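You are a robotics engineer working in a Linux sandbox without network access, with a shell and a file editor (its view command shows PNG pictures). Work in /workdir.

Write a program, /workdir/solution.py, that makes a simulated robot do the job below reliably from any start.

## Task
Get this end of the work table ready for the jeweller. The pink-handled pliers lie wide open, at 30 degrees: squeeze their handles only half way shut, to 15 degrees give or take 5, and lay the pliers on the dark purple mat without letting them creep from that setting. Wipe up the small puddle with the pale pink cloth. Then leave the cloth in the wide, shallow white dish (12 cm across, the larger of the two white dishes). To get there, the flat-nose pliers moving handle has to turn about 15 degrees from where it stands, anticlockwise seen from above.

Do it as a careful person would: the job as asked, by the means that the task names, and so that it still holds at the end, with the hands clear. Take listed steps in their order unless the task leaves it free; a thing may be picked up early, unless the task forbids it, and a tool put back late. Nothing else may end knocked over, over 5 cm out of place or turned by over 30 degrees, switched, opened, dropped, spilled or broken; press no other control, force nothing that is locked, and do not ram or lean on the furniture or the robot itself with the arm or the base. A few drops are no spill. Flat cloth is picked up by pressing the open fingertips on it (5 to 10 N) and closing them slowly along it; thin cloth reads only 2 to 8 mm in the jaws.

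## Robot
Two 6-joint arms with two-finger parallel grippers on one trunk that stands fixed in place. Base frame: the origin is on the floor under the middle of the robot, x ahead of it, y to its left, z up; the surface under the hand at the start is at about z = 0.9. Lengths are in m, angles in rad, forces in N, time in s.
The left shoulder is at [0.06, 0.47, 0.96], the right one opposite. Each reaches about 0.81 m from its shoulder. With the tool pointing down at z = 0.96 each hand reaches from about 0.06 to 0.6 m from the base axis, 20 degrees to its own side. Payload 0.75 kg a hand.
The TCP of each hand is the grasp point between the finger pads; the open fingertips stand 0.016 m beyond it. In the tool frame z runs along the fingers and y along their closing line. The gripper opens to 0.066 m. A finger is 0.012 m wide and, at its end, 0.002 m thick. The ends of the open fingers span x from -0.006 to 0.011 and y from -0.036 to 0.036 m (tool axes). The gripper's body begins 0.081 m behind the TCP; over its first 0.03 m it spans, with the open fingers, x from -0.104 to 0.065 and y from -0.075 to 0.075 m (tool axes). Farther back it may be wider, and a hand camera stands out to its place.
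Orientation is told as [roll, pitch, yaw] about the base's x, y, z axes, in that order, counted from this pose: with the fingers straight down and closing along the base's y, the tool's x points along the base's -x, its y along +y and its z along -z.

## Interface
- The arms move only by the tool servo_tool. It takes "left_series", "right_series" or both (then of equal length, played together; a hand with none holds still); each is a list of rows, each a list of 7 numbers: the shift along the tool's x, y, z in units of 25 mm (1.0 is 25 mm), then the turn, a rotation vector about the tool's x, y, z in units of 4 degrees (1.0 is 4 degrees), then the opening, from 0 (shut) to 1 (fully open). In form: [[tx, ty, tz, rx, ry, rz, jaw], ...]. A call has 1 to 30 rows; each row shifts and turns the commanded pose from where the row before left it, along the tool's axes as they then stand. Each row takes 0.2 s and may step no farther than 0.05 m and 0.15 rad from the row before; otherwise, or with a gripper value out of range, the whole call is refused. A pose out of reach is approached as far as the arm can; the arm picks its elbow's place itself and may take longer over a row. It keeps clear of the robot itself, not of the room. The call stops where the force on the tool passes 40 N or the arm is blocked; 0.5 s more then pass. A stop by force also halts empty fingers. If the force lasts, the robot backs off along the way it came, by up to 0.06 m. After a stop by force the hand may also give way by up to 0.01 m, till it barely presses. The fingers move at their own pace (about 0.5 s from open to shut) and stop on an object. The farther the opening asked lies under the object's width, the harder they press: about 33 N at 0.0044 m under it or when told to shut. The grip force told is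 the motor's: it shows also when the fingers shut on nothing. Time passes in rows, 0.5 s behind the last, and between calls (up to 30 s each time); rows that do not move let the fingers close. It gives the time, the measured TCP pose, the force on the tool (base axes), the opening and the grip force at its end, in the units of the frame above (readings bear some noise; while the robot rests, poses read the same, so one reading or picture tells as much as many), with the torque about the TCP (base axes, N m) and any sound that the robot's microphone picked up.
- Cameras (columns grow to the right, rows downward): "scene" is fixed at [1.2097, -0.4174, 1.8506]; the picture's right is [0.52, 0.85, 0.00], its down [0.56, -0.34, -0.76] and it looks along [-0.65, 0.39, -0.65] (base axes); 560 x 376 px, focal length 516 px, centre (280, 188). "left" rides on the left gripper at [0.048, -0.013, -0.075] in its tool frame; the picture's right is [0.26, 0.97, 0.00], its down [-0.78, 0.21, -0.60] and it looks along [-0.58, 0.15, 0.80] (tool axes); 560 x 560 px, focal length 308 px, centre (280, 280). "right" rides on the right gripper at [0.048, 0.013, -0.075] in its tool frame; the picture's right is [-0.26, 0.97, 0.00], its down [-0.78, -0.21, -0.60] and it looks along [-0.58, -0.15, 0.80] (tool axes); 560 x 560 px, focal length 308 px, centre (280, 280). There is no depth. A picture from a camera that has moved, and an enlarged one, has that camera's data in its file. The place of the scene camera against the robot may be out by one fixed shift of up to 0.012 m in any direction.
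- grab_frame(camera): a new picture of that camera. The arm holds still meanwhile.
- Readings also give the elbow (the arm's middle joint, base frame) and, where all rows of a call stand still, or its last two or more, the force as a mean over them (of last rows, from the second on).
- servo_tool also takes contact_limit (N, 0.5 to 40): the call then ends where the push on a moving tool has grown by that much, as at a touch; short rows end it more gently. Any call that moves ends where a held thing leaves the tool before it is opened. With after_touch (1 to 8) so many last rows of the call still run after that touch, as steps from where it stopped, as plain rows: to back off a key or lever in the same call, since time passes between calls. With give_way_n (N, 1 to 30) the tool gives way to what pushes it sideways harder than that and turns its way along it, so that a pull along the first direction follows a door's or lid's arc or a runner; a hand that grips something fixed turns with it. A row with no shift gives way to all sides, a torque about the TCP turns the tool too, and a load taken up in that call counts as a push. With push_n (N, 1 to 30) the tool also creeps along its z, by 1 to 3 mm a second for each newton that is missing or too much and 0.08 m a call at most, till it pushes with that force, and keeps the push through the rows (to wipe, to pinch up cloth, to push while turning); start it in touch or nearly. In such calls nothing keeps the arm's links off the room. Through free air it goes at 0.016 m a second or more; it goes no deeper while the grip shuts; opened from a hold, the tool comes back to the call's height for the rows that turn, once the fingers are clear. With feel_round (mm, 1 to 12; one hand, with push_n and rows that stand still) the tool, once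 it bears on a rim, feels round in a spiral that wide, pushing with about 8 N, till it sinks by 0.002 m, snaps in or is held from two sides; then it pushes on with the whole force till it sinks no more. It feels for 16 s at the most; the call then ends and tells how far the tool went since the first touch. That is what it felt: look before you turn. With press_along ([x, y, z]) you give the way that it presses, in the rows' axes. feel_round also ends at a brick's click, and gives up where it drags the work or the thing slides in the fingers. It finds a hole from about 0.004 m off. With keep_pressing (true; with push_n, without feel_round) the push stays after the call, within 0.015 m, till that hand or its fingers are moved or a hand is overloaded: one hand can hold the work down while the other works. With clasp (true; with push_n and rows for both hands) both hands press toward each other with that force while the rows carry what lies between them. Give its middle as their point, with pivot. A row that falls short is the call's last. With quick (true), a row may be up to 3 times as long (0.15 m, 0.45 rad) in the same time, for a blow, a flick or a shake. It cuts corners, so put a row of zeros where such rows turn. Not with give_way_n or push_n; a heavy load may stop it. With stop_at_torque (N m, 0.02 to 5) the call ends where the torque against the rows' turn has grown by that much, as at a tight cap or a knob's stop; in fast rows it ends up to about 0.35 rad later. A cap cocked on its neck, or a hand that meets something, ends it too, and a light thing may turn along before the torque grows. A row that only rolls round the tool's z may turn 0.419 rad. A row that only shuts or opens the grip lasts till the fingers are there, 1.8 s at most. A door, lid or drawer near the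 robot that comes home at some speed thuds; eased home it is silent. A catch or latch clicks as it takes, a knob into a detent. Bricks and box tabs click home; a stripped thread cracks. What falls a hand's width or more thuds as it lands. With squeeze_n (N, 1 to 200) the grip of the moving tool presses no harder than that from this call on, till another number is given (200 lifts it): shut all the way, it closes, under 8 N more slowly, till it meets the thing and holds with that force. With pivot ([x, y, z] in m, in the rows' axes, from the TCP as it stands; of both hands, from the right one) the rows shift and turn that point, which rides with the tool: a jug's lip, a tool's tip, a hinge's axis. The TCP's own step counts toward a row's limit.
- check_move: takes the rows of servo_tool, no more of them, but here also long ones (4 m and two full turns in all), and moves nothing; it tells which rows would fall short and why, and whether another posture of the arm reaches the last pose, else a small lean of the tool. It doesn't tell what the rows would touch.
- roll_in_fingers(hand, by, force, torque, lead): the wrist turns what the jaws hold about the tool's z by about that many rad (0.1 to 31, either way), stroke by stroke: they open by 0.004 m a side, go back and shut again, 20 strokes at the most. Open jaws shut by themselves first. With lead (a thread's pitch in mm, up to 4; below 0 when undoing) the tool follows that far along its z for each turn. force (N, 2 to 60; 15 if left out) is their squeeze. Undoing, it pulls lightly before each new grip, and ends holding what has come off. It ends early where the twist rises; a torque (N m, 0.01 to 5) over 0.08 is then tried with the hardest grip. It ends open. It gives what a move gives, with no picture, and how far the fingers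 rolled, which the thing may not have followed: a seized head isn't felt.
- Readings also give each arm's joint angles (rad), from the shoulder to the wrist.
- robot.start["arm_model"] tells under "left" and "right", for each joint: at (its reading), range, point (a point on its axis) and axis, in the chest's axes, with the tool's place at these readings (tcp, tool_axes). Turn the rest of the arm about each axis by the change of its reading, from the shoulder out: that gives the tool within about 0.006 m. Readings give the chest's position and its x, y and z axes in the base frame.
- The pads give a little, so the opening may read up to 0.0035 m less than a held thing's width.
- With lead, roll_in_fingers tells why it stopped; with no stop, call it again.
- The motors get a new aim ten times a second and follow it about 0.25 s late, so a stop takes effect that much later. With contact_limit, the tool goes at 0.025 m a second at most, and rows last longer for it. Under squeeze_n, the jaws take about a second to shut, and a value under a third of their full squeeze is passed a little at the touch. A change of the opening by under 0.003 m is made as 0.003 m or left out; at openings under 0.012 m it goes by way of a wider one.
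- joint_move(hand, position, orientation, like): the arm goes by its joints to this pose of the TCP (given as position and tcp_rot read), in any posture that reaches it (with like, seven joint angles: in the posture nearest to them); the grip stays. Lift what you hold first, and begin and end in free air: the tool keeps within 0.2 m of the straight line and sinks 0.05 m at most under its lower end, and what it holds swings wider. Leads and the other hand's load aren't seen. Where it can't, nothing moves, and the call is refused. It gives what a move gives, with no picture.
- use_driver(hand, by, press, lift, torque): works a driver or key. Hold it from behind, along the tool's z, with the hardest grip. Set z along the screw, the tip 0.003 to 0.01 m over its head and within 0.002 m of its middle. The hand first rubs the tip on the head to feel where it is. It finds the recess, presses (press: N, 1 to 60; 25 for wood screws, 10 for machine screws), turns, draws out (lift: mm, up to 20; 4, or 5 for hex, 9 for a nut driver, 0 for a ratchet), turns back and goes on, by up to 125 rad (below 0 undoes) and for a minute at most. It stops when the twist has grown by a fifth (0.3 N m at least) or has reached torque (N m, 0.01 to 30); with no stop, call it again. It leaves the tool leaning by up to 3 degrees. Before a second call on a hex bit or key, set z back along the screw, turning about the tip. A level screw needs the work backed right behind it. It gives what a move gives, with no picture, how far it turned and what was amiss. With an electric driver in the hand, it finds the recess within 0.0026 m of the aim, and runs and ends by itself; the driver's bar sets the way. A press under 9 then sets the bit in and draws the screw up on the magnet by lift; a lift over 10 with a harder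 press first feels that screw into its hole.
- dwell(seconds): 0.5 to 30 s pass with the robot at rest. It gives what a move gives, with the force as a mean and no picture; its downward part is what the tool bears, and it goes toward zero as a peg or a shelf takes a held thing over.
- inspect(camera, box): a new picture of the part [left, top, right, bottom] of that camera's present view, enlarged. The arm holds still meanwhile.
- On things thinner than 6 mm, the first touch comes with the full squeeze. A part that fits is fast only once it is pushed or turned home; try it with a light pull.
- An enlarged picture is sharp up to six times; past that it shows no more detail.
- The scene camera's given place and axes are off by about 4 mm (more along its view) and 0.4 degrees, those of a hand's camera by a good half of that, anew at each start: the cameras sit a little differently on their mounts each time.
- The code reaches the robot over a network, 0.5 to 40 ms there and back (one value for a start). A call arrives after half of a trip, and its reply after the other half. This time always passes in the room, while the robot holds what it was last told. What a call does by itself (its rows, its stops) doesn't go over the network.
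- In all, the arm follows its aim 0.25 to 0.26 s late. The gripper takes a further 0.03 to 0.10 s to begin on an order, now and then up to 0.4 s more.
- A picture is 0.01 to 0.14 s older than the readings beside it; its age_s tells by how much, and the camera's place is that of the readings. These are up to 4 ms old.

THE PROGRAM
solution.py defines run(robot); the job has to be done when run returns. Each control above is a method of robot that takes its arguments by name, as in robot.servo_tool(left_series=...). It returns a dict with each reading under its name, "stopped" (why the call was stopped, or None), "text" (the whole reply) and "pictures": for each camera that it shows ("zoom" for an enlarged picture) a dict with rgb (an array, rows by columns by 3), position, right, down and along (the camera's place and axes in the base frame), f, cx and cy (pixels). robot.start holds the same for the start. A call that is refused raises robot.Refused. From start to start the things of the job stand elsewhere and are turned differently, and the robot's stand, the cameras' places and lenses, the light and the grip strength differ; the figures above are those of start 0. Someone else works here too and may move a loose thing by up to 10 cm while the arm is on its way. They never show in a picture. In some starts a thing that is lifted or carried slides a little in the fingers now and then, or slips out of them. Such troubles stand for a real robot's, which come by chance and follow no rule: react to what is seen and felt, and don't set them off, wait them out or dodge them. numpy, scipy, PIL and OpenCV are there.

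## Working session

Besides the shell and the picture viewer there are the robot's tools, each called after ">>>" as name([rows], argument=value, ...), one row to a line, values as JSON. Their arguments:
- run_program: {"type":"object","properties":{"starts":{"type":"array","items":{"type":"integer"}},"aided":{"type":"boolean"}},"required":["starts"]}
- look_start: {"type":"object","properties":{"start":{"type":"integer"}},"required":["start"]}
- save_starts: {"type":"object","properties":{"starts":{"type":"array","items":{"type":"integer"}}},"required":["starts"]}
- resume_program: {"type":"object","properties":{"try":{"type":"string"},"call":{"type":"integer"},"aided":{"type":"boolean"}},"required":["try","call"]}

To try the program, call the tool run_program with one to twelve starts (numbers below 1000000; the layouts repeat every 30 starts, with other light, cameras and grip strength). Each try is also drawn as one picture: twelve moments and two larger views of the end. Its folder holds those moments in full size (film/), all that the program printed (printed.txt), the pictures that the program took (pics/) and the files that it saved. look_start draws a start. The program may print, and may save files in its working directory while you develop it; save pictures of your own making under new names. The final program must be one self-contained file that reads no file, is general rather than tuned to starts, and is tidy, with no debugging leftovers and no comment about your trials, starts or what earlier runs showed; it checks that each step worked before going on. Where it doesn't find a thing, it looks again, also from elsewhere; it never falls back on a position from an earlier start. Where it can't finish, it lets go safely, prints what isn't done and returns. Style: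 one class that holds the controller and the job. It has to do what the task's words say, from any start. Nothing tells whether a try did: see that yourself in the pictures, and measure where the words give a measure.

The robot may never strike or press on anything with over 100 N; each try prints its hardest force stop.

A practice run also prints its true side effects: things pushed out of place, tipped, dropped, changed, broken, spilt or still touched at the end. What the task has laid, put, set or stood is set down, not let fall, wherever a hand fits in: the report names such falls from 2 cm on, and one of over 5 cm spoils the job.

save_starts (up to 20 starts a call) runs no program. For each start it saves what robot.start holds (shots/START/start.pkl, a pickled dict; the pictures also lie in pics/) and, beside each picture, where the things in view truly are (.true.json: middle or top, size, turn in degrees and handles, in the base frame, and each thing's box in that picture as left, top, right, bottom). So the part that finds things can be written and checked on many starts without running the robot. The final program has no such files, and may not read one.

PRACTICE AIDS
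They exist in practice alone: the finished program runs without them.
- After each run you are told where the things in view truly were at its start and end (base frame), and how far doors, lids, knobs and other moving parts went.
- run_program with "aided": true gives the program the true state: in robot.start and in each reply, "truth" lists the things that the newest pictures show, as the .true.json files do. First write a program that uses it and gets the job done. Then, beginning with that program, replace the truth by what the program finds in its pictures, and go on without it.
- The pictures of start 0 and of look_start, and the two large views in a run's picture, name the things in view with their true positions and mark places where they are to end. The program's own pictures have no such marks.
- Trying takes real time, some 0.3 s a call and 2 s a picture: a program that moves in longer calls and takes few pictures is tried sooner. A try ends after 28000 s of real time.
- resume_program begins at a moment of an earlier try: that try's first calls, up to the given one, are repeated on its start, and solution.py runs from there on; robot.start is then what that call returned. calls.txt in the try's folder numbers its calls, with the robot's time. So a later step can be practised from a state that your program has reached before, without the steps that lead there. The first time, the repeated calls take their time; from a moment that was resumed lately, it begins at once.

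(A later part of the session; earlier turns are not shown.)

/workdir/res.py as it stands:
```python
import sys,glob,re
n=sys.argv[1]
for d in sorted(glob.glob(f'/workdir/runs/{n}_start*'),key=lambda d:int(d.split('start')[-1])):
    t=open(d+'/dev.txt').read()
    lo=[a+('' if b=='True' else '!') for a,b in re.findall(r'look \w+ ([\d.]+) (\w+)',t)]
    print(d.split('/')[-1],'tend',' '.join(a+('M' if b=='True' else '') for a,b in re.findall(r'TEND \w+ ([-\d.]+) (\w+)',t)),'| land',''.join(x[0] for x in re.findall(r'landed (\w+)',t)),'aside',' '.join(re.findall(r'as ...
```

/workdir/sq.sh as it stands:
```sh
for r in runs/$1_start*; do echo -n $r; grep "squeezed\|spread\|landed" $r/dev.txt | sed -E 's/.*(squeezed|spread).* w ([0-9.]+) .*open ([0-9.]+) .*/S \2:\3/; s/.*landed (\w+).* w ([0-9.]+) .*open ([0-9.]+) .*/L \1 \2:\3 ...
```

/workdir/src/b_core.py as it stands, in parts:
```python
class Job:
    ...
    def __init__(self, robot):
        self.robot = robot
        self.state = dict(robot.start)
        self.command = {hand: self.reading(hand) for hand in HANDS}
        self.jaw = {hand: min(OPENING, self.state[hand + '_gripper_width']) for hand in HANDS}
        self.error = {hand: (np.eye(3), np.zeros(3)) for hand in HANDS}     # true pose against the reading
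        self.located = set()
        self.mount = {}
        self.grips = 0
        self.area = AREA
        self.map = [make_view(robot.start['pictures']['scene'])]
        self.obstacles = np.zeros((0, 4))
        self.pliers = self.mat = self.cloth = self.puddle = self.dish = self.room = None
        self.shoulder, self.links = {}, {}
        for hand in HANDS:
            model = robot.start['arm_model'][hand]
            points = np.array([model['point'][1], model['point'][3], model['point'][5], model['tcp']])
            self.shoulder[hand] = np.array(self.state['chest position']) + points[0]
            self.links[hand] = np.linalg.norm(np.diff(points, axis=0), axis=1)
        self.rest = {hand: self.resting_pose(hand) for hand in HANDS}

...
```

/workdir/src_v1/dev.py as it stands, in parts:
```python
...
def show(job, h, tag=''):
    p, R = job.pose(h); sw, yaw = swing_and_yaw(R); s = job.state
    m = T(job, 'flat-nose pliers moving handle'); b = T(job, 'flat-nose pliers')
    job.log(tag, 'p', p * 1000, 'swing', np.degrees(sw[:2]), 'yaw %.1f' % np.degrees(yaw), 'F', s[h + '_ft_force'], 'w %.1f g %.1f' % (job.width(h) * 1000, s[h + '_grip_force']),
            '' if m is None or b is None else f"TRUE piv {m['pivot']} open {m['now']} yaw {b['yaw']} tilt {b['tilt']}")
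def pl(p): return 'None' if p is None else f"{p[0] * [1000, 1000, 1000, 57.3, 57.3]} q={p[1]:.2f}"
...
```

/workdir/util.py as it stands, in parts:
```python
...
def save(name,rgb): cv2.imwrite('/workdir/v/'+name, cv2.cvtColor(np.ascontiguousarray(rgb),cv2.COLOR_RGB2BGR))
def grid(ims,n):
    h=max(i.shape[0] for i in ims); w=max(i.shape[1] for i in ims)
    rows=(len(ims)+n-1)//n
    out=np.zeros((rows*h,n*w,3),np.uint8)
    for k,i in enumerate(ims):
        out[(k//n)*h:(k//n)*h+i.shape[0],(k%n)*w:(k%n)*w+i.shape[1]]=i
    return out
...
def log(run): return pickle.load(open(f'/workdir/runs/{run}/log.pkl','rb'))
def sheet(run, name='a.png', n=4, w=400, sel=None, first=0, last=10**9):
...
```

>>> run_program(starts=[6,4,22,31,16,17,18,19], aided=true)

```text
start 6: the program ran to its end; ended at 254 s after 174 calls; force stops 0; side effects: none; picture: runs/028_start6/film.png
truly, at the start (base frame, m): flat-nose pliers moving handle middle [0.502, -0.123, 0.905], turned to 30.0 degrees (shut 0.0, open 30.0); flat-nose pliers middle [0.491, -0.163, 0.905], turned -23.0 degrees; bead mat top [0.305, -0.284, 0.904], turned 4.0 degrees; polishing cloth middle [0.388, 0.006, 0.901], its own corners [[0.461, 0.085, 0.902], [0.314, 0.079, 0.902], [0.316, -0.068, 0.901], [0.463, -0.061, 0.901]], 100% lying open; drip dish top [0.622, 0.138, 0.904], turned -17.0 degrees; bead mat middle [0.305, -0.284, 0.902], turned 4.0 degrees; plain ring middle [0.42, 0.13, 0.903], turned 180.0 degrees; plain ring middle [0.47, 0.13, 0.903], turned 180.0 degrees; ring reducing press ram middle [0.47, 0.31, 1.037], slid to -0.0 (shut 0.0, open 0.046); ring reducing press lever middle [0.5, 0.284, 1.203], turned to -0.0 degrees (shut 0.0, open 65.0); drip dish middle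 [0.622, 0.138, 0.911], turned -17.0 degrees; glass bead middle [0.571, 0.323, 0.909], turned 161.0 degrees; glass bead middle [0.57, 0.339, 0.909], turned -178.0 degrees; glass bead middle [0.589, 0.321, 0.909], turned 176.0 degrees; glass bead middle [0.59, 0.338, 0.909], turned 156.0 degrees; glass bead middle [0.571, 0.363, 0.909], turned 157.0 degrees
truly, at the end (base frame, m): flat-nose pliers moving handle middle [0.287, -0.268, 0.909], turned to 15.9 degrees (shut 0.0, open 30.0); flat-nose pliers middle [0.306, -0.298, 0.909], turned 12.0 degrees; bead mat top [0.305, -0.285, 0.904], turned 4.0 degrees; polishing cloth middle [0.616, 0.136, 0.918], its own corners [[0.622, 0.141, 0.905], [0.613, 0.133, 0.908], [0.605, 0.098, 0.905], [0.617, 0.13, 0.927]], 23% lying open; drip dish top [0.622, 0.138, 0.904], turned -17.0 degrees; ring reducing press ram middle [0.47, 0.31, 1.037], slid to -0.0 (shut 0.0, open 0.046); bead mat middle [0.305, -0.285, 0.902], turned 4.0 degrees; ring reducing press lever middle [0.5, 0.284, 1.203], turned to -0.0 degrees (shut 0.0, open 65.0); glass bead middle [0.571, 0.438, 0.909], turned 175.0 degrees; glass bead middle [0.57, 0.421, 0.909], turned -161.0 degrees; glass bead middle [0.57, 0.396, 0.909], turned -177.0 degrees; glass bead middle [0.571, 0.38, 0.909], turned -161.0 degrees; glass bead middle [0.59, 0.437, 0.909], turned 166.0 degrees; glass bead middle [0.589, 0.421, 0.909], turned -163.0 degrees; glass bead middle [0.571, 0.363, 0.909], turned 157.0 degrees; glass bead middle [0.59, 0.397, 0.909], turned -159.0 degrees
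truly, parts that move: flat-nose pliers moving handle turns from 0 (shut) to 30 (open) degrees: 30 at the start, 15.8 to 30 on the way, 15.9 at the end; ring reducing press ram slides from 0 (shut) to 46 (open) mm: -0 at the start, -0 to -0 on the way, -0 at the end; ring reducing press lever turns from 0 (shut) to 65 (open) degrees: -0 at the start, -0 to -0 on the way, -0 at the end
Done: the pliers lie half shut on the mat, the table is dry and the cloth is in the dish.

start 4: the program ran to its end; ended at 294 s after 202 calls; force stops 0; side effects: none; picture: runs/028_start4/film.png
truly, at the start (base frame, m): flat-nose pliers moving handle middle [0.543, -0.238, 0.905], turned to 30.0 degrees (shut 0.0, open 30.0); flat-nose pliers middle [0.504, -0.222, 0.905], turned -119.0 degrees; bead mat top [0.36, -0.264, 0.904], turned 7.0 degrees; polishing cloth middle [0.388, -0.044, 0.901], its own corners [[0.461, 0.035, 0.902], [0.314, 0.029, 0.902], [0.316, -0.118, 0.901], [0.463, -0.111, 0.901]], 100% lying open; drip dish top [0.565, 0.126, 0.904], turned 176.0 degrees; plain ring middle [0.42, 0.08, 0.903], turned 180.0 degrees; bead mat middle [0.36, -0.264, 0.902], turned 7.0 degrees; plain ring middle [0.47, 0.08, 0.903], turned 180.0 degrees; ring reducing press ram middle [0.47, 0.26, 1.037], slid to -0.0 (shut 0.0, open 0.046); ring reducing press lever middle [0.5, 0.234, 1.203], turned to -0.0 degrees (shut 0.0, open 65.0); drip dish middle [0.565, 0.126, 0.911], turned 176.0 degrees; glass bead middle [0.571, 0.273, 0.909], turned 161.0 degrees; glass bead middle [0.57, 0.289, 0.909], turned -178.0 degrees; glass bead middle [0.589, 0.271, 0.909], turned 176.0 degrees; glass bead middle [0.59, 0.288, 0.909], turned 156.0 degrees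; glass bead middle [0.571, 0.313, 0.909], turned 157.0 degrees
truly, at the end (base frame, m): flat-nose pliers moving handle middle [0.341, -0.248, 0.909], turned to 14.4 degrees (shut 0.0, open 30.0); flat-nose pliers middle [0.36, -0.277, 0.909], turned 14.0 degrees; bead mat top [0.36, -0.265, 0.904], turned 7.0 degrees; polishing cloth middle [0.564, 0.123, 0.921], its own corners [[0.533, 0.164, 0.91], [0.56, 0.101, 0.91], [0.568, 0.081, 0.906], [0.584, 0.144, 0.906]], 29% lying open; drip dish top [0.565, 0.126, 0.904], turned 176.0 degrees; bead mat middle [0.36, -0.265, 0.902], turned 7.0 degrees; ring reducing press ram middle [0.47, 0.26, 1.037], slid to -0.0 (shut 0.0, open 0.046); ring reducing press lever middle [0.5, 0.234, 1.203], turned to -0.0 degrees (shut 0.0, open 65.0); glass bead middle [0.571, 0.33, 0.909], turned -161.0 degrees; glass bead middle [0.571, 0.313, 0.909], turned 157.0 degrees; glass bead middle [0.57, 0.289, 0.909], turned -178.0 degrees; bead sorting tray middle [0.605, 0.33, 0.91], turned 180.0 degrees; glass bead middle [0.571, 0.273, 0.909], turned 161.0 degrees; glass bead middle [0.59, 0.288, 0.909], turned 156.0 degrees; glass bead middle [0.589, 0.271, 0.909], turned 176.0 degrees
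truly, parts that move: flat-nose pliers moving handle turns from 0 (shut) to 30 (open) degrees: 30 at the start, 14.4 to 30 on the way, 14.4 at the end; ring reducing press ram slides from 0 (shut) to 46 (open) mm: -0 at the start, -0 to -0 on the way, -0 at the end; ring reducing press lever turns from 0 (shut) to 65 (open) degrees: -0 at the start, -0 to -0 on the way, -0 at the end
Done: the pliers lie half shut on the mat, the table is dry and the cloth is in the dish.

start 22: the program ran to its end; ended at 332 s after 265 calls; force stops 0; side effects: none; picture: runs/028_start22/film.png
truly, at the start (base frame, m): flat-nose pliers moving handle middle [0.508, -0.044, 0.905], turned to 30.0 degrees (shut 0.0, open 30.0); flat-nose pliers middle [0.472, -0.064, 0.905], turned -68.0 degrees; bead mat top [0.337, -0.174, 0.904], turned -9.0 degrees; polishing cloth middle [0.388, 0.107, 0.901], its own corners [[0.461, 0.185, 0.902], [0.314, 0.179, 0.902], [0.316, 0.032, 0.901], [0.463, 0.039, 0.901]], 100% lying open; drip dish top [0.6, 0.26, 0.904], turned -59.0 degrees; plain ring middle [0.42, 0.23, 0.903], turned -180.0 degrees; plain ring middle [0.47, 0.23, 0.903], turned -180.0 degrees; bead mat middle [0.337, -0.174, 0.902], turned -9.0 degrees; ring reducing press ram middle [0.47, 0.41, 1.037], slid to -0.0 (shut 0.0, open 0.046); ring reducing press lever middle [0.5, 0.384, 1.203], turned to -0.0 degrees (shut 0.0, open 65.0); drip dish middle [0.6, 0.26, 0.911], turned -59.0 degrees
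truly, at the end (base frame, m): flat-nose pliers moving handle middle [0.326, -0.156, 0.909], turned to 14.1 degrees (shut 0.0, open 30.0); flat-nose pliers middle [0.337, -0.189, 0.909], turned -3.0 degrees; bead mat top [0.337, -0.174, 0.904], turned -9.0 degrees; polishing cloth middle [0.604, 0.256, 0.924], its own corners [[0.611, 0.283, 0.906], [0.533, 0.226, 0.919], [0.614, 0.262, 0.905], [0.613, 0.29, 0.906]], 29% lying open; drip dish top [0.6, 0.26, 0.904], turned -59.0 degrees; ring reducing press lever middle [0.5, 0.384, 1.203], turned to -0.0 degrees (shut 0.0, open 65.0); bead sorting tray middle [0.605, 0.48, 0.91], turned 180.0 degrees; bead mat middle [0.337, -0.174, 0.902], turned -9.0 degrees
truly, parts that move: flat-nose pliers moving handle turns from 0 (shut) to 30 (open) degrees: 30 at the start, 13.9 to 30 on the way, 14.1 at the end; ring reducing press ram slides from 0 (shut) to 46 (open) mm: -0 at the start, -0 to -0 on the way, -0 at the end; ring reducing press lever turns from 0 (shut) to 65 (open) degrees: -0 at the start, -0 to -0 on the way, -0 at the end
Done: the pliers lie half shut on the mat, the table is dry and the cloth is in the dish.

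start 31: the program ran to its end; ended at 371 s after 282 calls; force stops 0; side effects: none; picture: runs/028_start31/film.png
truly, at the start (base frame, m): flat-nose pliers moving handle middle [0.57, -0.167, 0.905], turned to 30.0 degrees (shut 0.0, open 30.0); flat-nose pliers middle [0.534, -0.147, 0.905], turned -126.0 degrees; bead mat top [0.389, -0.212, 0.904], turned 10.0 degrees; polishing cloth middle [0.438, 0.006, 0.901], its own corners [[0.511, 0.085, 0.902], [0.364, 0.079, 0.902], [0.366, -0.068, 0.901], [0.513, -0.061, 0.901]], 100% lying open; drip dish top [0.607, 0.149, 0.904], turned 177.0 degrees; plain ring middle [0.47, 0.13, 0.903], turned 180.0 degrees; plain ring middle [0.52, 0.13, 0.903], turned 180.0 degrees; bead mat middle [0.389, -0.212, 0.902], turned 10.0 degrees; ring reducing press ram middle [0.52, 0.31, 1.037], slid to -0.0 (shut 0.0, open 0.046); drip dish middle [0.607, 0.149, 0.911], turned 177.0 degrees
truly, at the end (base frame, m): flat-nose pliers moving handle middle [0.409, -0.226, 0.909], turned to 16.5 degrees (shut 0.0, open 30.0); flat-nose pliers middle [0.386, -0.199, 0.909], turned -160.0 degrees; bead mat top [0.389, -0.212, 0.904], turned 10.0 degrees; polishing cloth middle [0.606, 0.149, 0.916], its own corners [[0.623, 0.169, 0.905], [0.604, 0.152, 0.914], [0.597, 0.103, 0.905], [0.61, 0.144, 0.917]], 25% lying open; drip dish top [0.607, 0.149, 0.904], turned 177.0 degrees; ring reducing press ram middle [0.52, 0.31, 1.037], slid to -0.0 (shut 0.0, open 0.046); bead mat middle [0.389, -0.212, 0.902], turned 10.0 degrees
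truly, parts that move: flat-nose pliers moving handle turns from 0 (shut) to 30 (open) degrees: 30 at the start, 15.7 to 30 on the way, 16.5 at the end; ring reducing press ram slides from 0 (shut) to 46 (open) mm: -0 at the start, -0 to -0 on the way, -0 at the end; ring reducing press lever turns from 0 (shut) to 65 (open) degrees: -0 at the start, -0 to -0 on the way, -0 at the end
Done: the pliers lie half shut on the mat, the table is dry and the cloth is in the dish.

start 16: the program ran to its end; ended at 317 s after 210 calls; force stops 0; side effects: none; picture: runs/028_start16/film.png
truly, at the start (base frame, m): flat-nose pliers moving handle middle [0.573, -0.187, 0.905], turned to 30.0 degrees (shut 0.0, open 30.0); flat-nose pliers middle [0.551, -0.223, 0.905], turned -38.0 degrees; bead mat top [0.356, -0.27, 0.904], turned -120.0 degrees; polishing cloth middle [0.438, -0.043, 0.901], its own corners [[0.511, 0.035, 0.902], [0.364, 0.029, 0.902], [0.366, -0.118, 0.901], [0.513, -0.111, 0.901]], 100% lying open; drip dish top [0.618, 0.119, 0.904], turned 37.0 degrees; bead mat middle [0.356, -0.27, 0.902], turned -120.0 degrees; plain ring middle [0.47, 0.08, 0.903], turned -180.0 degrees; plain ring middle [0.52, 0.08, 0.903], turned -180.0 degrees; ring reducing press ram middle [0.52, 0.26, 1.037], slid to -0.0 (shut 0.0, open 0.046); ring reducing press lever middle [0.55, 0.234, 1.203], turned to -0.0 degrees (shut 0.0, open 65.0); drip dish middle [0.618, 0.119, 0.911], turned 37.0 degrees; glass bead middle [0.621, 0.273, 0.909], turned 161.0 degrees
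truly, at the end (base frame, m): flat-nose pliers moving handle middle [0.381, -0.267, 0.909], turned to 18.4 degrees (shut 0.0, open 30.0); flat-nose pliers middle [0.345, -0.264, 0.909], turned -112.0 degrees; bead mat top [0.356, -0.27, 0.904], turned -120.0 degrees; polishing cloth middle [0.614, 0.113, 0.921], its own corners [[0.58, 0.088, 0.92], [0.58, 0.106, 0.929], [0.659, 0.087, 0.91], [0.615, 0.113, 0.911]], 21% lying open; drip dish top [0.618, 0.119, 0.904], turned 37.0 degrees; bead mat middle [0.356, -0.27, 0.902], turned -120.0 degrees; ring reducing press ram middle [0.52, 0.26, 1.037], slid to -0.0 (shut 0.0, open 0.046); ring reducing press lever middle [0.55, 0.234, 1.203], turned to -0.0 degrees (shut 0.0, open 65.0); glass bead middle [0.621, 0.389, 0.909], turned 175.0 degrees; glass bead middle [0.62, 0.371, 0.909], turned -161.0 degrees; glass bead middle [0.62, 0.346, 0.909], turned -177.0 degrees; glass bead middle [0.64, 0.387, 0.909], turned 166.0 degrees; glass bead middle [0.62, 0.331, 0.909], turned -161.0 degrees; glass bead middle [0.639, 0.372, 0.909], turned -163.0 degrees; glass bead middle [0.621, 0.314, 0.909], turned 157.0 degrees; glass bead middle [0.64, 0.348, 0.909], turned -159.0 degrees
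truly, parts that move: flat-nose pliers moving handle turns from 0 (shut) to 30 (open) degrees: 30 at the start, 15.9 to 30 on the way, 18.4 at the end; ring reducing press ram slides from 0 (shut) to 46 (open) mm: -0 at the start, -0 to -0 on the way, -0 at the end; ring reducing press lever turns from 0 (shut) to 65 (open) degrees: -0 at the start, -0 to -0 on the way, -0 at the end
Done: the pliers lie half shut on the mat, the table is dry and the cloth is in the dish.

start 17: the program ran to its end; ended at 216 s after 154 calls; force stops 0; side effects: none; picture: runs/028_start17/film.png
truly, at the start (base frame, m): flat-nose pliers moving handle middle [0.532, -0.059, 0.905], turned to 30.0 degrees (shut 0.0, open 30.0); flat-nose pliers middle [0.49, -0.064, 0.905], turned -90.0 degrees; bead mat top [0.33, -0.138, 0.904], turned -173.0 degrees; polishing cloth middle [0.388, 0.106, 0.901], its own corners [[0.461, 0.185, 0.902], [0.314, 0.179, 0.902], [0.316, 0.032, 0.901], [0.463, 0.039, 0.901]], 100% lying open; drip dish top [0.612, 0.237, 0.904], turned 29.0 degrees; bead mat middle [0.33, -0.138, 0.902], turned -173.0 degrees; plain ring middle [0.42, 0.23, 0.903], turned 180.0 degrees; plain ring middle [0.47, 0.23, 0.903], turned 180.0 degrees; ring reducing press ram middle [0.47, 0.41, 1.037], slid to -0.0 (shut 0.0, open 0.046); ring reducing press lever middle [0.5, 0.384, 1.203], turned to -0.0 degrees (shut 0.0, open 65.0); drip dish middle [0.612, 0.237, 0.911], turned 29.0 degrees
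truly, at the end (base frame, m): flat-nose pliers moving handle middle [0.312, -0.12, 0.909], turned to 16.5 degrees (shut 0.0, open 30.0); flat-nose pliers middle [0.333, -0.149, 0.909], turned 17.0 degrees; bead mat top [0.33, -0.138, 0.904], turned -173.0 degrees; polishing cloth middle [0.612, 0.236, 0.921], its own corners [[0.612, 0.261, 0.906], [0.563, 0.225, 0.913], [0.593, 0.202, 0.905], [0.66, 0.215, 0.915]], 26% lying open; drip dish top [0.612, 0.237, 0.904], turned 29.0 degrees; ring reducing press ram middle [0.47, 0.41, 1.037], slid to -0.0 (shut 0.0, open 0.046); ring reducing press lever middle [0.5, 0.384, 1.203], turned to -0.0 degrees (shut 0.0, open 65.0); glass bead middle [0.57, 0.496, 0.909], turned -177.0 degrees; glass bead middle [0.57, 0.521, 0.909], turned -161.0 degrees; glass bead middle [0.571, 0.48, 0.909], turned -161.0 degrees; glass bead middle [0.571, 0.463, 0.909], turned 157.0 degrees; glass bead middle [0.57, 0.439, 0.909], turned -178.0 degrees; glass bead middle [0.571, 0.423, 0.909], turned 161.0 degrees; plain ring middle [0.42, 0.23, 0.903], turned 180.0 degrees; glass bead middle [0.589, 0.48, 0.909], turned 174.0 degrees; glass bead middle [0.59, 0.497, 0.909], turned -159.0 degrees
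truly, parts that move: flat-nose pliers moving handle turns from 0 (shut) to 30 (open) degrees: 30 at the start, 16.4 to 30 on the way, 16.5 at the end; ring reducing press ram slides from 0 (shut) to 46 (open) mm: -0 at the start, -0 to -0 on the way, -0 at the end; ring reducing press lever turns from 0 (shut) to 65 (open) degrees: -0 at the start, -0 to -0 on the way, -0 at the end
Done: the pliers lie half shut on the mat, the table is dry and the cloth is in the dish.

start 18: the program ran to its end; ended at 278 s after 179 calls; force stops 0; side effects: none; picture: runs/028_start18/film.png
truly, at the start (base frame, m): flat-nose pliers moving handle middle [0.561, -0.141, 0.905], turned to 30.0 degrees (shut 0.0, open 30.0); flat-nose pliers middle [0.532, -0.111, 0.905], turned -142.0 degrees; bead mat top [0.445, -0.24, 0.904], turned 90.0 degrees; polishing cloth middle [0.438, 0.056, 0.901], its own corners [[0.511, 0.135, 0.902], [0.364, 0.129, 0.902], [0.366, -0.018, 0.901], [0.513, -0.011, 0.901]], 100% lying open; drip dish top [0.665, 0.222, 0.904], turned -3.0 degrees; plain ring middle [0.47, 0.18, 0.903], turned 180.0 degrees; plain ring middle [0.52, 0.18, 0.903], turned 180.0 degrees; ring reducing press ram middle [0.52, 0.36, 1.037], slid to -0.0 (shut 0.0, open 0.046); ring reducing press lever middle [0.55, 0.334, 1.203], turned to -0.0 degrees (shut 0.0, open 65.0); bead mat middle [0.445, -0.24, 0.902], turned 90.0 degrees; drip dish middle [0.665, 0.222, 0.911], turned -3.0 degrees
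truly, at the end (base frame, m): flat-nose pliers moving handle middle [0.425, -0.255, 0.909], turned to 15.8 degrees (shut 0.0, open 30.0); flat-nose pliers middle [0.456, -0.238, 0.909], turned 99.0 degrees; bead mat top [0.445, -0.24, 0.904], turned 90.0 degrees; polishing cloth middle [0.668, 0.22, 0.918], its own corners [[0.645, 0.241, 0.905], [0.647, 0.212, 0.922], [0.643, 0.182, 0.905], [0.693, 0.231, 0.923]], 24% lying open; drip dish top [0.665, 0.222, 0.904], turned -3.0 degrees; ring reducing press ram middle [0.52, 0.36, 1.037], slid to -0.0 (shut 0.0, open 0.046); ring reducing press lever middle [0.55, 0.334, 1.203], turned to -0.0 degrees (shut 0.0, open 65.0); bead mat middle [0.445, -0.24, 0.902], turned 90.0 degrees; glass bead middle [0.621, 0.43, 0.909], turned -161.0 degrees; glass bead middle [0.62, 0.389, 0.909], turned -178.0 degrees; glass bead middle [0.621, 0.373, 0.909], turned 161.0 degrees; plain ring middle [0.47, 0.18, 0.903], turned 180.0 degrees; bead sorting tray middle [0.655, 0.43, 0.91], turned 180.0 degrees
truly, parts that move: flat-nose pliers moving handle turns from 0 (shut) to 30 (open) degrees: 30 at the start, 15.1 to 30 on the way, 15.8 at the end; ring reducing press ram slides from 0 (shut) to 46 (open) mm: -0 at the start, -0 to -0 on the way, -0 at the end; ring reducing press lever turns from 0 (shut) to 65 (open) degrees: -0 at the start, -0 to -0 on the way, -0 at the end; composing table clasps drawer slides from 0 (shut) to 668 (open) mm: 0 at the start, 0 to 0 on the way, 0 at the end
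Done: the pliers lie half shut on the mat, the table is dry and the cloth is in the dish.

start 19: the program ran to its end; ended at 262 s after 189 calls; force stops 0; side effects: none; picture: runs/028_start19/film.png
truly, at the start (base frame, m): flat-nose pliers moving handle middle [0.532, -0.059, 0.905], turned to 30.0 degrees (shut 0.0, open 30.0); flat-nose pliers middle [0.491, -0.064, 0.905], turned -90.0 degrees; bead mat top [0.383, -0.134, 0.904], turned 7.0 degrees; polishing cloth middle [0.388, 0.107, 0.901], its own corners [[0.461, 0.185, 0.902], [0.314, 0.179, 0.902], [0.316, 0.032, 0.901], [0.463, 0.039, 0.901]], 100% lying open; drip dish top [0.633, 0.209, 0.904], turned 174.0 degrees; plain ring middle [0.42, 0.23, 0.903], turned -180.0 degrees; plain ring middle [0.47, 0.23, 0.903], turned -180.0 degrees; ring reducing press ram middle [0.47, 0.41, 1.037], slid to -0.0 (shut 0.0, open 0.046); ring reducing press lever middle [0.5, 0.384, 1.203], turned to -0.0 degrees (shut 0.0, open 65.0); bead mat middle [0.383, -0.134, 0.902], turned 7.0 degrees; drip dish middle [0.633, 0.209, 0.911], turned 174.0 degrees; glass bead middle [0.571, 0.423, 0.909], turned 161.0 degrees; glass bead middle [0.57, 0.439, 0.909], turned -178.0 degrees; glass bead middle [0.589, 0.422, 0.909], turned 176.0 degrees; glass bead middle [0.59, 0.438, 0.909], turned 156.0 degrees; glass bead middle [0.571, 0.464, 0.909], turned 157.0 degrees
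truly, at the end (base frame, m): flat-nose pliers moving handle middle [0.365, -0.112, 0.909], turned to 15.3 degrees (shut 0.0, open 30.0); flat-nose pliers middle [0.386, -0.14, 0.909], turned 17.0 degrees; bead mat top [0.384, -0.128, 0.904], turned 6.0 degrees; polishing cloth middle [0.626, 0.21, 0.921], its own corners [[0.644, 0.254, 0.905], [0.562, 0.228, 0.902], [0.648, 0.233, 0.905], [0.662, 0.206, 0.905]], 29% lying open; drip dish top [0.633, 0.209, 0.904], turned 174.0 degrees; ring reducing press ram middle [0.47, 0.41, 1.037], slid to -0.0 (shut 0.0, open 0.046); ring reducing press lever middle [0.5, 0.384, 1.203], turned to -0.0 degrees (shut 0.0, open 65.0); glass bead middle [0.57, 0.481, 0.909], turned -161.0 degrees; glass bead middle [0.571, 0.464, 0.909], turned 157.0 degrees; glass bead middle [0.57, 0.439, 0.909], turned -178.0 degrees; glass bead middle [0.571, 0.423, 0.909], turned 161.0 degrees; plain ring middle [0.42, 0.23, 0.903], turned -180.0 degrees; glass bead middle [0.59, 0.438, 0.909], turned 156.0 degrees; glass bead middle [0.589, 0.422, 0.909], turned 176.0 degrees; bead sorting tray middle [0.605, 0.48, 0.91], turned 180.0 degrees; plain ring middle [0.47, 0.23, 0.903], turned -180.0 degrees
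truly, parts that move: flat-nose pliers moving handle turns from 0 (shut) to 30 (open) degrees: 30 at the start, 15.3 to 30 on the way, 15.3 at the end; ring reducing press ram slides from 0 (shut) to 46 (open) mm: -0 at the start, -0 to -0 on the way, -0 at the end; ring reducing press lever turns from 0 (shut) to 65 (open) degrees: -0 at the start, -0 to -0 on the way, -0 at the end
Done: the pliers lie half shut on the mat, the table is dry and the cloth is in the dish.
```

```bash
cd /workdir && python3 res.py 028; python3 t32.py 028; sh sq.sh 028 | cut -c1-200; python3 - <<'E'
import cv2,glob,util,numpy as np
ims=[]
for d in sorted(glob.glob('runs/028_start*'),key=lambda d:int(d.split('start')[-1])):
    L=util.log(d[5:])
    t=open(d+'/dev.txt').read()
    import re
    n=int(re.findall(r'#(\d+)\] STOWED',t)[-1])
    p=list(L[n-1][2]['pictures'].values())[-1]['rgb']; s=420/max(p.shape[:2]); p=cv2.resize(p,None,fx=s,fy=s,interpolation=cv2.INTER_AREA).copy()
    cv2.putText(p,d[9:],(4,18),0,0.6,(255,0,0),2); ims.append(p)
util.save('a.png',util.grid(ims,4))
E
```

```text
028_start4 tend 15.8 0.9 0.1 -0.9M | land TTT aside 0.4 1.1 drawn 0 pinch 2 drops ['0.0'] stow T lost 3 otherstops 0 looks 8 [] 
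028_start6 tend 15.9 0.7 0.3M | land TT aside 0.7 drawn 0 pinch 2 drops ['0.0'] stow T lost 1 otherstops 0 looks 8 [] 
028_start16 tend 16.1 0.0 3.4M | land TT aside 1.2 drawn 0 pinch 3 drops ['0.0'] stow FT lost 1 otherstops 0 looks 7 ['0.47!'] 
028_start17 tend 17.0 0.9 0.2M | land TT aside 0.7 drawn 0 pinch 1 drops ['0.0'] stow T lost 1 otherstops 0 looks 5 [] 
028_start18 tend 16.9 -0.3 0.5M | land TT aside 0.4 drawn 0 pinch 2 drops ['0.0'] stow T lost 1 otherstops 0 looks 7 [] 
028_start19 tend 16.5 -0.1 2.5 -0.4M | land TTT aside 3.4 0.5 drawn 0 pinch 1 drops ['0.0'] stow T lost 1 otherstops 0 looks 7 [] 
028_start22 tend 15.9 11.1 -1.0 -1.6M | land TTT aside 1.8 drawn 0 pinch 1 drops ['0.0'] stow T lost 1 otherstops 0 looks 9 [] 
028_start31 tend 17.2 11.4 0.2 1.2M | land TTT aside 1.3 drawn 0 pinch 2 drops ['0.0'] stow T lost 1 otherstops 0 looks 10 ['0.48!'] 
028_start16 out 1.1 -> 1.0 fw 1.4 skew -0.2 roll -0.6 pitch 1 | open 15.9 change 1.6 w 13.3 tilt 0
028_start17 out -0.9 -> -0.2 fw -1.9 skew -1.2 roll -0.2 pitch 24 | open 16.4 change 0.2 w 13.5 tilt 0
028_start18 out 1.5 -> 0.5 fw -1.4 skew 0.4 roll 0.1 pitch 20 | open 15.1 change 0.9 w 13.2 tilt 0
028_start19 out 0.3 -> 3.3 fw 0.7 skew -0.1 roll 0.1 pitch 24 | open 15.3 change 2.7 w 13.3 tilt 0
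028_start19 out -2.5 -> -1.8 fw 1.5 skew -2.6 roll -0.1 pitch 28 | open 18.0 change -1.3 w 13.3 tilt 0
028_start22 out -0.2 -> -1.3 fw -1.6 skew 0.5 roll 0.4 pitch 24 | open 14.5 change -0.5 w 13.2 tilt 0
028_start31 out -0.2 -> 0.8 fw -0.2 skew -0.7 roll 0.1 pitch 16 | open 15.7 change 0.8 w 13.3 tilt 0
028_start4 out 0.7 -> -0.2 fw -2.1 skew -0.8 roll -0.3 pitch -0 | open 16.2 change 0.3 w 13.2 tilt 0
028_start4 out -1.0 -> 1.0 fw 0.6 skew -0.1 roll 0.1 pitch 0 | open 15.5 change 1.0 w 13.4 tilt 0
028_start6 out -1.2 -> -1.3 fw -0.1 skew -0.6 roll 0.9 pitch -1 | open 16.3 change -0.5 w 13.4 tilt 0
runs/028_start16
  True 66.0:30.0 | 53.9:29.4 52.1:28.9 51.2:28.5 49.0:27.4 48.0:25.5 46.2:23.1 45.0:22.6 43.1:20.1 41.2:17.2 41.2:16.9 40.3:15.9 
  True 31.0:15.9 | 
runs/028_start17
  True 65.7:30.0 | 54.8:29.8 53.5:29.0 52.1:27.3 48.2:21.0 50.8:20.9 47.2:19.5 46.2:18.1 44.9:16.4 
  True 31.0:16.4 | 
runs/028_start18
  True 65.9:30.0 | 56.9:29.4 54.0:28.2 52.1:27.5 51.0:26.9 49.1:23.2 47.3:20.0 46.2:18.5 44.1:15.1 
  True 31.1:15.1 | 
runs/028_start19
  True 66.1:30.0 | 54.0:29.7 52.0:29.0 49.0:28.8 48.1:28.7 46.1:26.2 45.0:19.8 43.0:19.0 42.1:17.8 40.1:15.3 
  True 31.0:15.3 | 
  True 30.8:18.0 | 
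runs/028_start22
  True 66.0:30.0 | 57.0:29.1 54.0:27.9 37.0:27.4 36.0:26.6 34.0:26.4 
  True 66.0:26.4 | 51.0:26.0 49.0:25.6 48.0:24.7 46.0:23.7 45.0:23.5 43.0:20.4 42.0:19.9 40.0:14.5 
  True 31.0:14.5 | 
runs/028_start31
  True 66.1:30.0 | 51.9:29.2 51.0:28.3 49.0:27.0 46.1:26.9 
  True 65.8:26.9 | 52.5:26.7 50.2:25.0 49.3:23.9 47.3:20.4 46.1:19.3 44.7:17.5 43.5:15.8 
  True 31.0:15.7 | 
runs/028_start4
  True 66.0:30.0 | 53.6:29.9 52.2:29.1 50.4:27.1 49.4:25.7 47.2:22.4 46.0:20.6 44.8:18.8 43.4:16.9 42.4:16.2 
  True 31.0:16.2 | 
  True 31.0:15.5 | 
runs/028_start6
  True 65.9:30.0 | 54.2:29.8 51.9:28.5 51.1:27.8 49.3:25.7 47.5:22.0 45.6:19.0 44.8:17.6 44.0:16.3 
  True 30.9:16.3 | 
```

View /workdir/v/a.png

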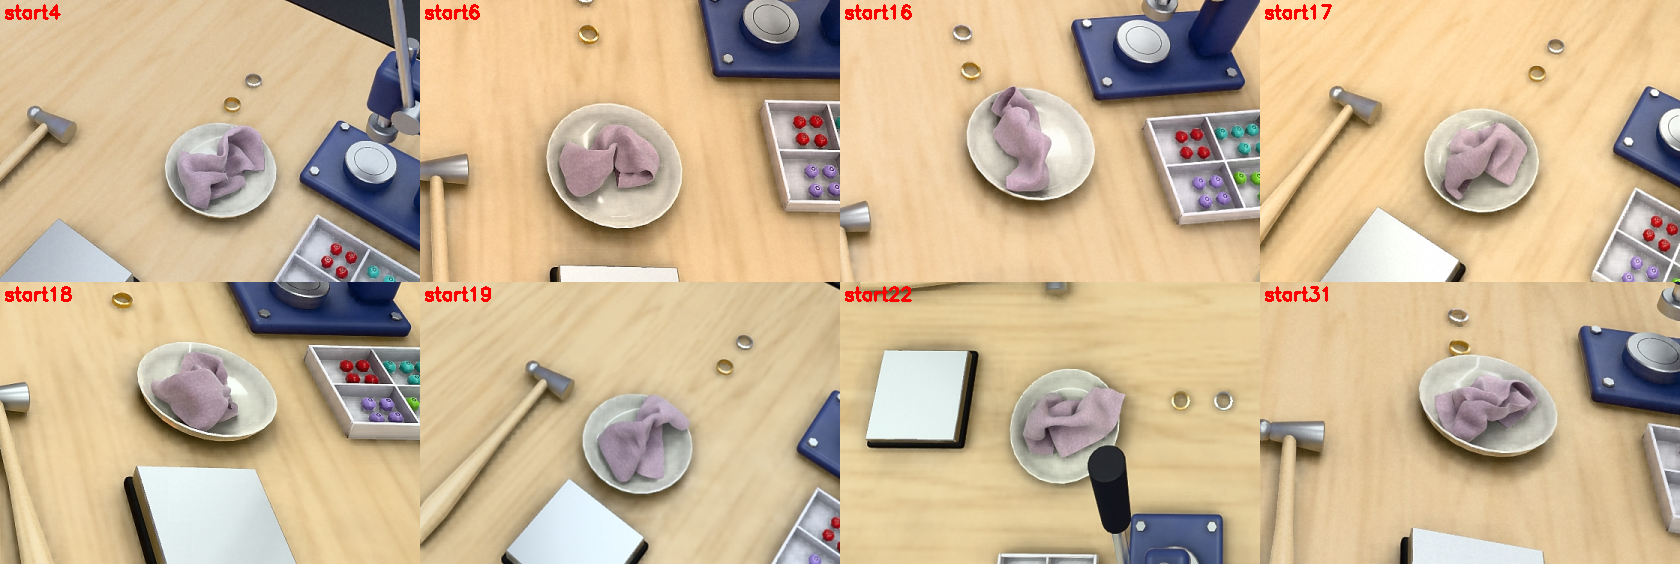

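```bash
cd /workdir && for s in 22 31 19; do echo S$s; grep -E "landed|squeezed|sink" runs/028_start$s/dev.txt | sed -E 's/ F \[[^]]*\]//; s/ +/ /g; s/TRUE piv //; s/ g [0-9.]+//; s/^\[[0-9]+s /[/' | awk '/landed/{n++} n<2' | awk 'NR<8 || NR%4==0' | cut -c1-150 | head -14; done; python3 - <<'E'
import util
L=util.log('028_start22')
idx=[i for i,(m,k,r) in enumerate(L) if m=='grab_frame' and k['camera']=='right' and 30<i<125]
sel=idx[1::4][:8]
util.sheet('028_start22',n=4,w=380,sel=lambda i,m,k:i in sel)
E
```

```text
S22
[#31] sink [ 1.1 0.3 -7.6] 27.3
[#32] sink [-1.2 -1.5 -8.7] 22.2
[#33] sink [ 1.2 1. -0.1] 26.8
[#35] landed True p [484.7 -73.2 917.4] swing [20.8 2.5] yaw -83.4 w 66.0 [0.49, -0.083, 0.905] open 30.0 yaw -68.0 tilt 0
[#37] squeezed p [484.2 -72.8 918.6] swing [20.9 2.6] yaw -83.3 w 63.0 [0.49, -0.083, 0.905] open 30.0 yaw -68.0 tilt 0
[#39] squeezed p [484.9 -72.7 920.5] swing [20.8 2.3] yaw -83.3 w 60.0 [0.49, -0.083, 0.905] open 30.0 yaw -68.0 tilt 0
[#41] squeezed p [485.2 -72.2 920.9] swing [21.1 2.4] yaw -83.3 w 57.0 [0.489, -0.083, 0.905] open 29.1 yaw -68.0 tilt 0
[#43] squeezed p [485.4 -72. 923. ] swing [21.1 2.2] yaw -83.2 w 54.0 [0.488, -0.083, 0.905] open 27.9 yaw -69.0 tilt 0
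[#55] squeezed p [485.8 -72. 924.2] swing [21.2 2. ] yaw -83.2 w 48.0 [0.488, -0.083, 0.905] open 27.9 yaw -69.0 tilt 0
[#67] squeezed p [487.3 -71.4 927.4] swing [21.5 1.7] yaw -83.3 w 42.0 [0.488, -0.083, 0.905] open 27.9 yaw -69.0 tilt 0
[#79] squeezed p [486.1 -71.8 926.2] swing [21.3 1.8] yaw -83.4 w 36.0 [0.488, -0.083, 0.905] open 26.6 yaw -70.0 tilt 0
[#91] squeezed p [486. -72.6 927.7] swing [21.2 1.8] yaw -83.5 w 30.0 [0.488, -0.083, 0.905] open 26.4 yaw -70.0 tilt 0
[#103] squeezed p [487.1 -72.1 927.1] swing [21.2 1.5] yaw -83.4 w 24.0 [0.488, -0.083, 0.905] open 26.4 yaw -70.0 tilt 0
[#115] squeezed p [486.5 -71.6 927.6] swing [21.5 1.4] yaw -83.3 w 18.0 [0.488, -0.083, 0.905] open 26.4 yaw -70.0 tilt 0
S31
[#30] sink [ 0.8 -0.6 -8.4] 20.9
[#31] sink [-1.3 -0.1 -6.5] 18.8
[#32] sink [-0.2 1. -0.4] 20.9
[#35] landed True p [ 531.1 -175.3 922. ] swing [ 6.2 -6.9] yaw -137.2 w 66.1 [0.527, -0.172, 0.905] open 30.0 yaw -126.0 tilt 0
[#37] squeezed p [ 531.3 -175.7 923. ] swing [ 6.1 -7. ] yaw -137.2 w 62.9 [0.527, -0.172, 0.905] open 30.0 yaw -126.0 tilt 0
[#39] squeezed p [ 531.5 -175.7 923.3] swing [ 6. -7.] yaw -137.2 w 60.0 [0.527, -0.172, 0.905] open 30.0 yaw -126.0 tilt 0
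[#41] squeezed p [ 531. -175.1 921.8] swing [ 6.4 -6.9] yaw -137.2 w 57.1 [0.527, -0.172, 0.905] open 30.0 yaw -126.0 tilt 0
[#44] squeezed p [ 531.1 -175.4 922.2] swing [ 6.3 -7. ] yaw -137.3 w 55.1 [0.527, -0.172, 0.905] open 30.0 yaw -126.0 tilt 0
[#56] squeezed p [ 531.6 -175.9 924.5] swing [ 6.2 -7.1] yaw -137.3 w 49.0 [0.527, -0.172, 0.905] open 27.0 yaw -127.0 tilt 0
[#68] squeezed p [ 531.7 -175.5 925. ] swing [ 6.4 -7.1] yaw -137.3 w 42.9 [0.527, -0.172, 0.905] open 26.9 yaw -127.0 tilt 0
[#80] squeezed p [ 531.9 -175.3 926.7] swing [ 6.4 -7.1] yaw -137.2 w 37.1 [0.527, -0.172, 0.905] open 26.9 yaw -127.0 tilt 0
[#92] squeezed p [ 531.9 -175.1 927.1] swing [ 6.4 -7.1] yaw -137.2 w 31.0 [0.527, -0.172, 0.905] open 26.9 yaw -127.0 tilt 0
[#104] squeezed p [ 531.7 -175.2 926.8] swing [ 6.5 -7.2] yaw -137.1 w 24.9 [0.527, -0.172, 0.905] open 26.9 yaw -127.0 tilt 0
[#116] squeezed p [ 531.9 -175.1 927.1] swing [ 6.5 -7.2] yaw -137.1 w 19.1 [0.527, -0.172, 0.905] open 26.9 yaw -127.0 tilt 0
S19
[#22] sink [ -0.6 -0.5 -10.8] 11.9
[#23] sink [-0.5 1.4 -5.6] 13.1
[#24] sink [-0.7 0.1 -4. ] 10.7
[#25] sink [-0.4 0.9 1.6] 12.3
[#27] landed True p [496.8 -77.6 915.7] swing [20.1 -4.7] yaw -104.0 w 66.1 [0.5, -0.088, 0.905] open 30.0 yaw -90.0 tilt 0
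[#29] squeezed p [497.2 -76.9 919.7] swing [20.2 -4.7] yaw -104.0 w 63.0 [0.5, -0.088, 0.905] open 30.0 yaw -90.0 tilt 0
[#31] squeezed p [497.3 -77. 920. ] swing [19.9 -4.9] yaw -103.9 w 59.9 [0.5, -0.088, 0.905] open 30.0 yaw -90.0 tilt 0
[#33] squeezed p [497.4 -76.6 920.6] swing [19.9 -5. ] yaw -103.9 w 57.1 [0.5, -0.088, 0.905] open 30.0 yaw -90.0 tilt 0
[#44] squeezed p [497.4 -76.1 921.7] swing [20. -5.1] yaw -103.8 w 49.0 [0.499, -0.088, 0.905] open 28.8 yaw -91.0 tilt 0
[#56] squeezed p [497.2 -76.1 921.6] swing [20.1 -5.1] yaw -103.8 w 43.0 [0.498, -0.089, 0.905] open 19.0 yaw -96.0 tilt 0
[#81] sink [ 0.3 0.5 -14.2] -2.8
[#85] sink [ 0.7 -0.8 -2.5] -7.1
```

View /workdir/v/a.png

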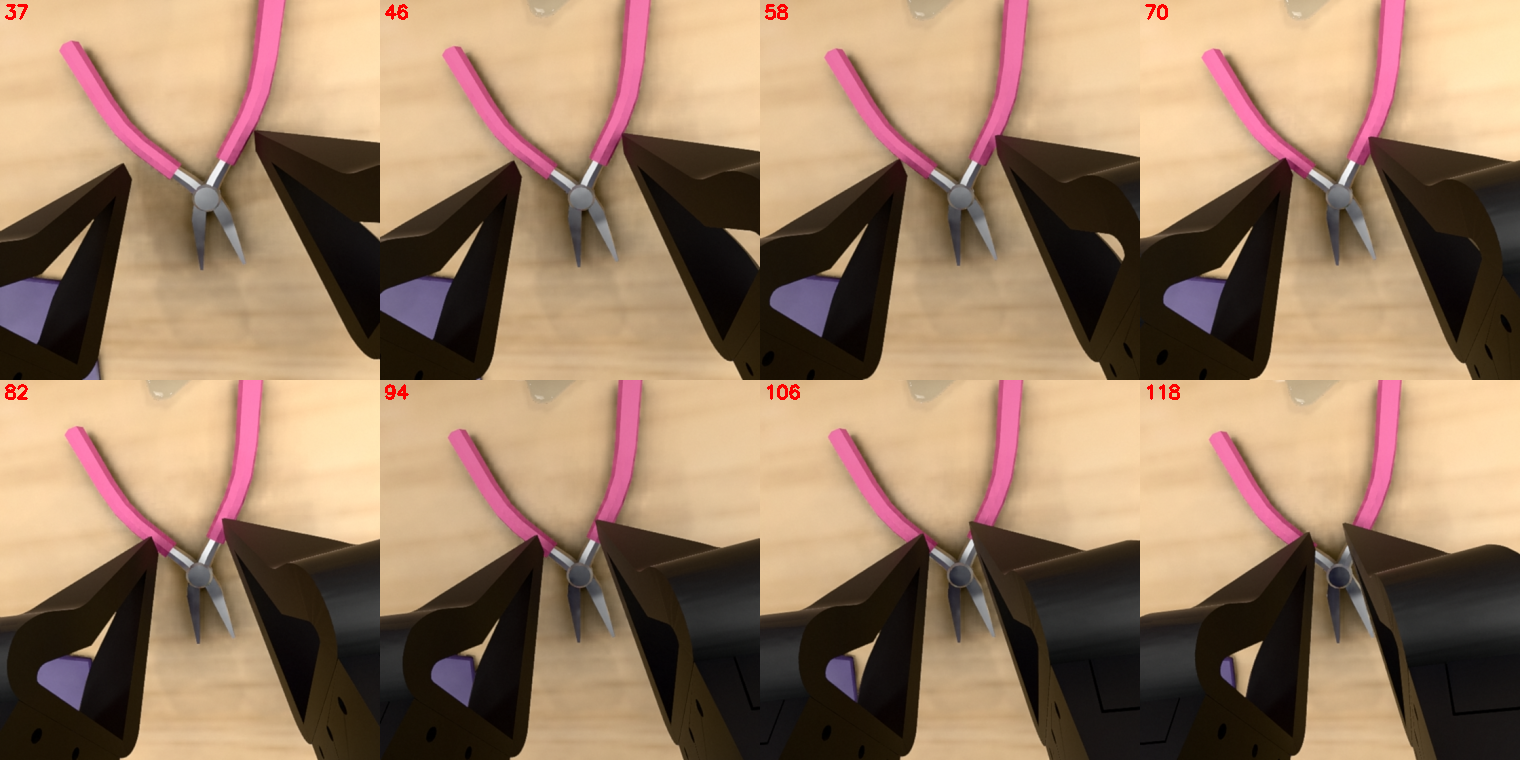

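```bash
cd /workdir && cat > t34.py <<'E'
import re,glob,sys,util,numpy as np
for pat in sys.argv[1:]:
  for d in sorted(glob.glob(f'runs/{pat}_start*')):
    L=util.log(d[5:]); out=[]
    for l in open(d+'/dev.txt'):
        m=re.search(r'#(\d+)\] (landed \w+|eased|gripped|squeezed) p \[([^]]*)\]',l)
        if m:
            n=int(m[1]); z=L[n-1][2]['right_position'][2]*1000
            if m[2].startswith('landed'):
                z0=L[n-2][2]['right_position'][2]*1000; up=np.linalg.norm(np.sum(L[n-1][1]['right_series'],0)[:3])*25
                out.append(f'\n   up {up:.0f}: {z-z0:.1f}')
            else: out.append(f'{m[2][0]}{z-z0:.0f}')
    print(d[5:],' '.join(out))
E
python3 t34.py 028 | cut -c1-120
```

```text
028_start16 
   up 12: 1.9 s2 s3 s3 s4 s4 s4 s5 s6 s6 s6 s6 s6 s7 s7 
   up 4: 0.4 e0 g0
028_start17 
   up 4: 0.1 s0 s0 s0 s0 s0 s0 s0 s0 s0 s0 s0 
   up 12: 0.3 e1 g2
028_start18 
   up 12: 3.8 s5 s5 s5 s5 s5 s5 s5 s6 s6 s5 
   up 9: 1.2 e4 g4
028_start19 
   up 12: 1.0 s5 s5 s6 s6 s6 s7 s7 s7 s7 s7 s7 s7 s7 
   up 4: 0.3 e0 g0 
   up 4: 0.2 e-0 g-0
028_start22 
   up 12: 1.4 s2 s4 s5 s7 s7 s7 s8 s8 s9 s10 s10 s11 s9 s9 s9 s10 s10 s10 s11 s11 s12 s12 s12 s11 s12 s12 s12 s12 s12 s1
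   up 4: 0.2 s0 s0 s0 s0 s0 s0 s1 s0 s1 s1 s1 s1 
   up 12: 2.3 e5 g5
028_start31 
   up 12: 6.1 s7 s7 s5 s6 s6 s7 s8 s8 s8 s8 s9 s9 s9 s9 s10 s10 s10 s10 s10 s11 s11 s11 s11 s11 s11 s11 s11 s11 s11 s11 
   up 4: 0.0 s0 s0 s0 s0 s0 s0 s0 s0 s0 s0 s0 
   up 11: 4.4 e7 g7
028_start4 
   up 6: 0.1 s0 s0 s0 s0 s0 s0 s0 s0 s0 s0 s0 s0 s0 
   up 11: 5.2 e7 g7 
   up 4: 0.1 e0 g0
028_start6 
   up 4: 0.0 s-0 s-0 s-0 s-0 s0 s0 s0 s0 s0 s0 s0 
   up 4: -0.1 e-0 g-0
```

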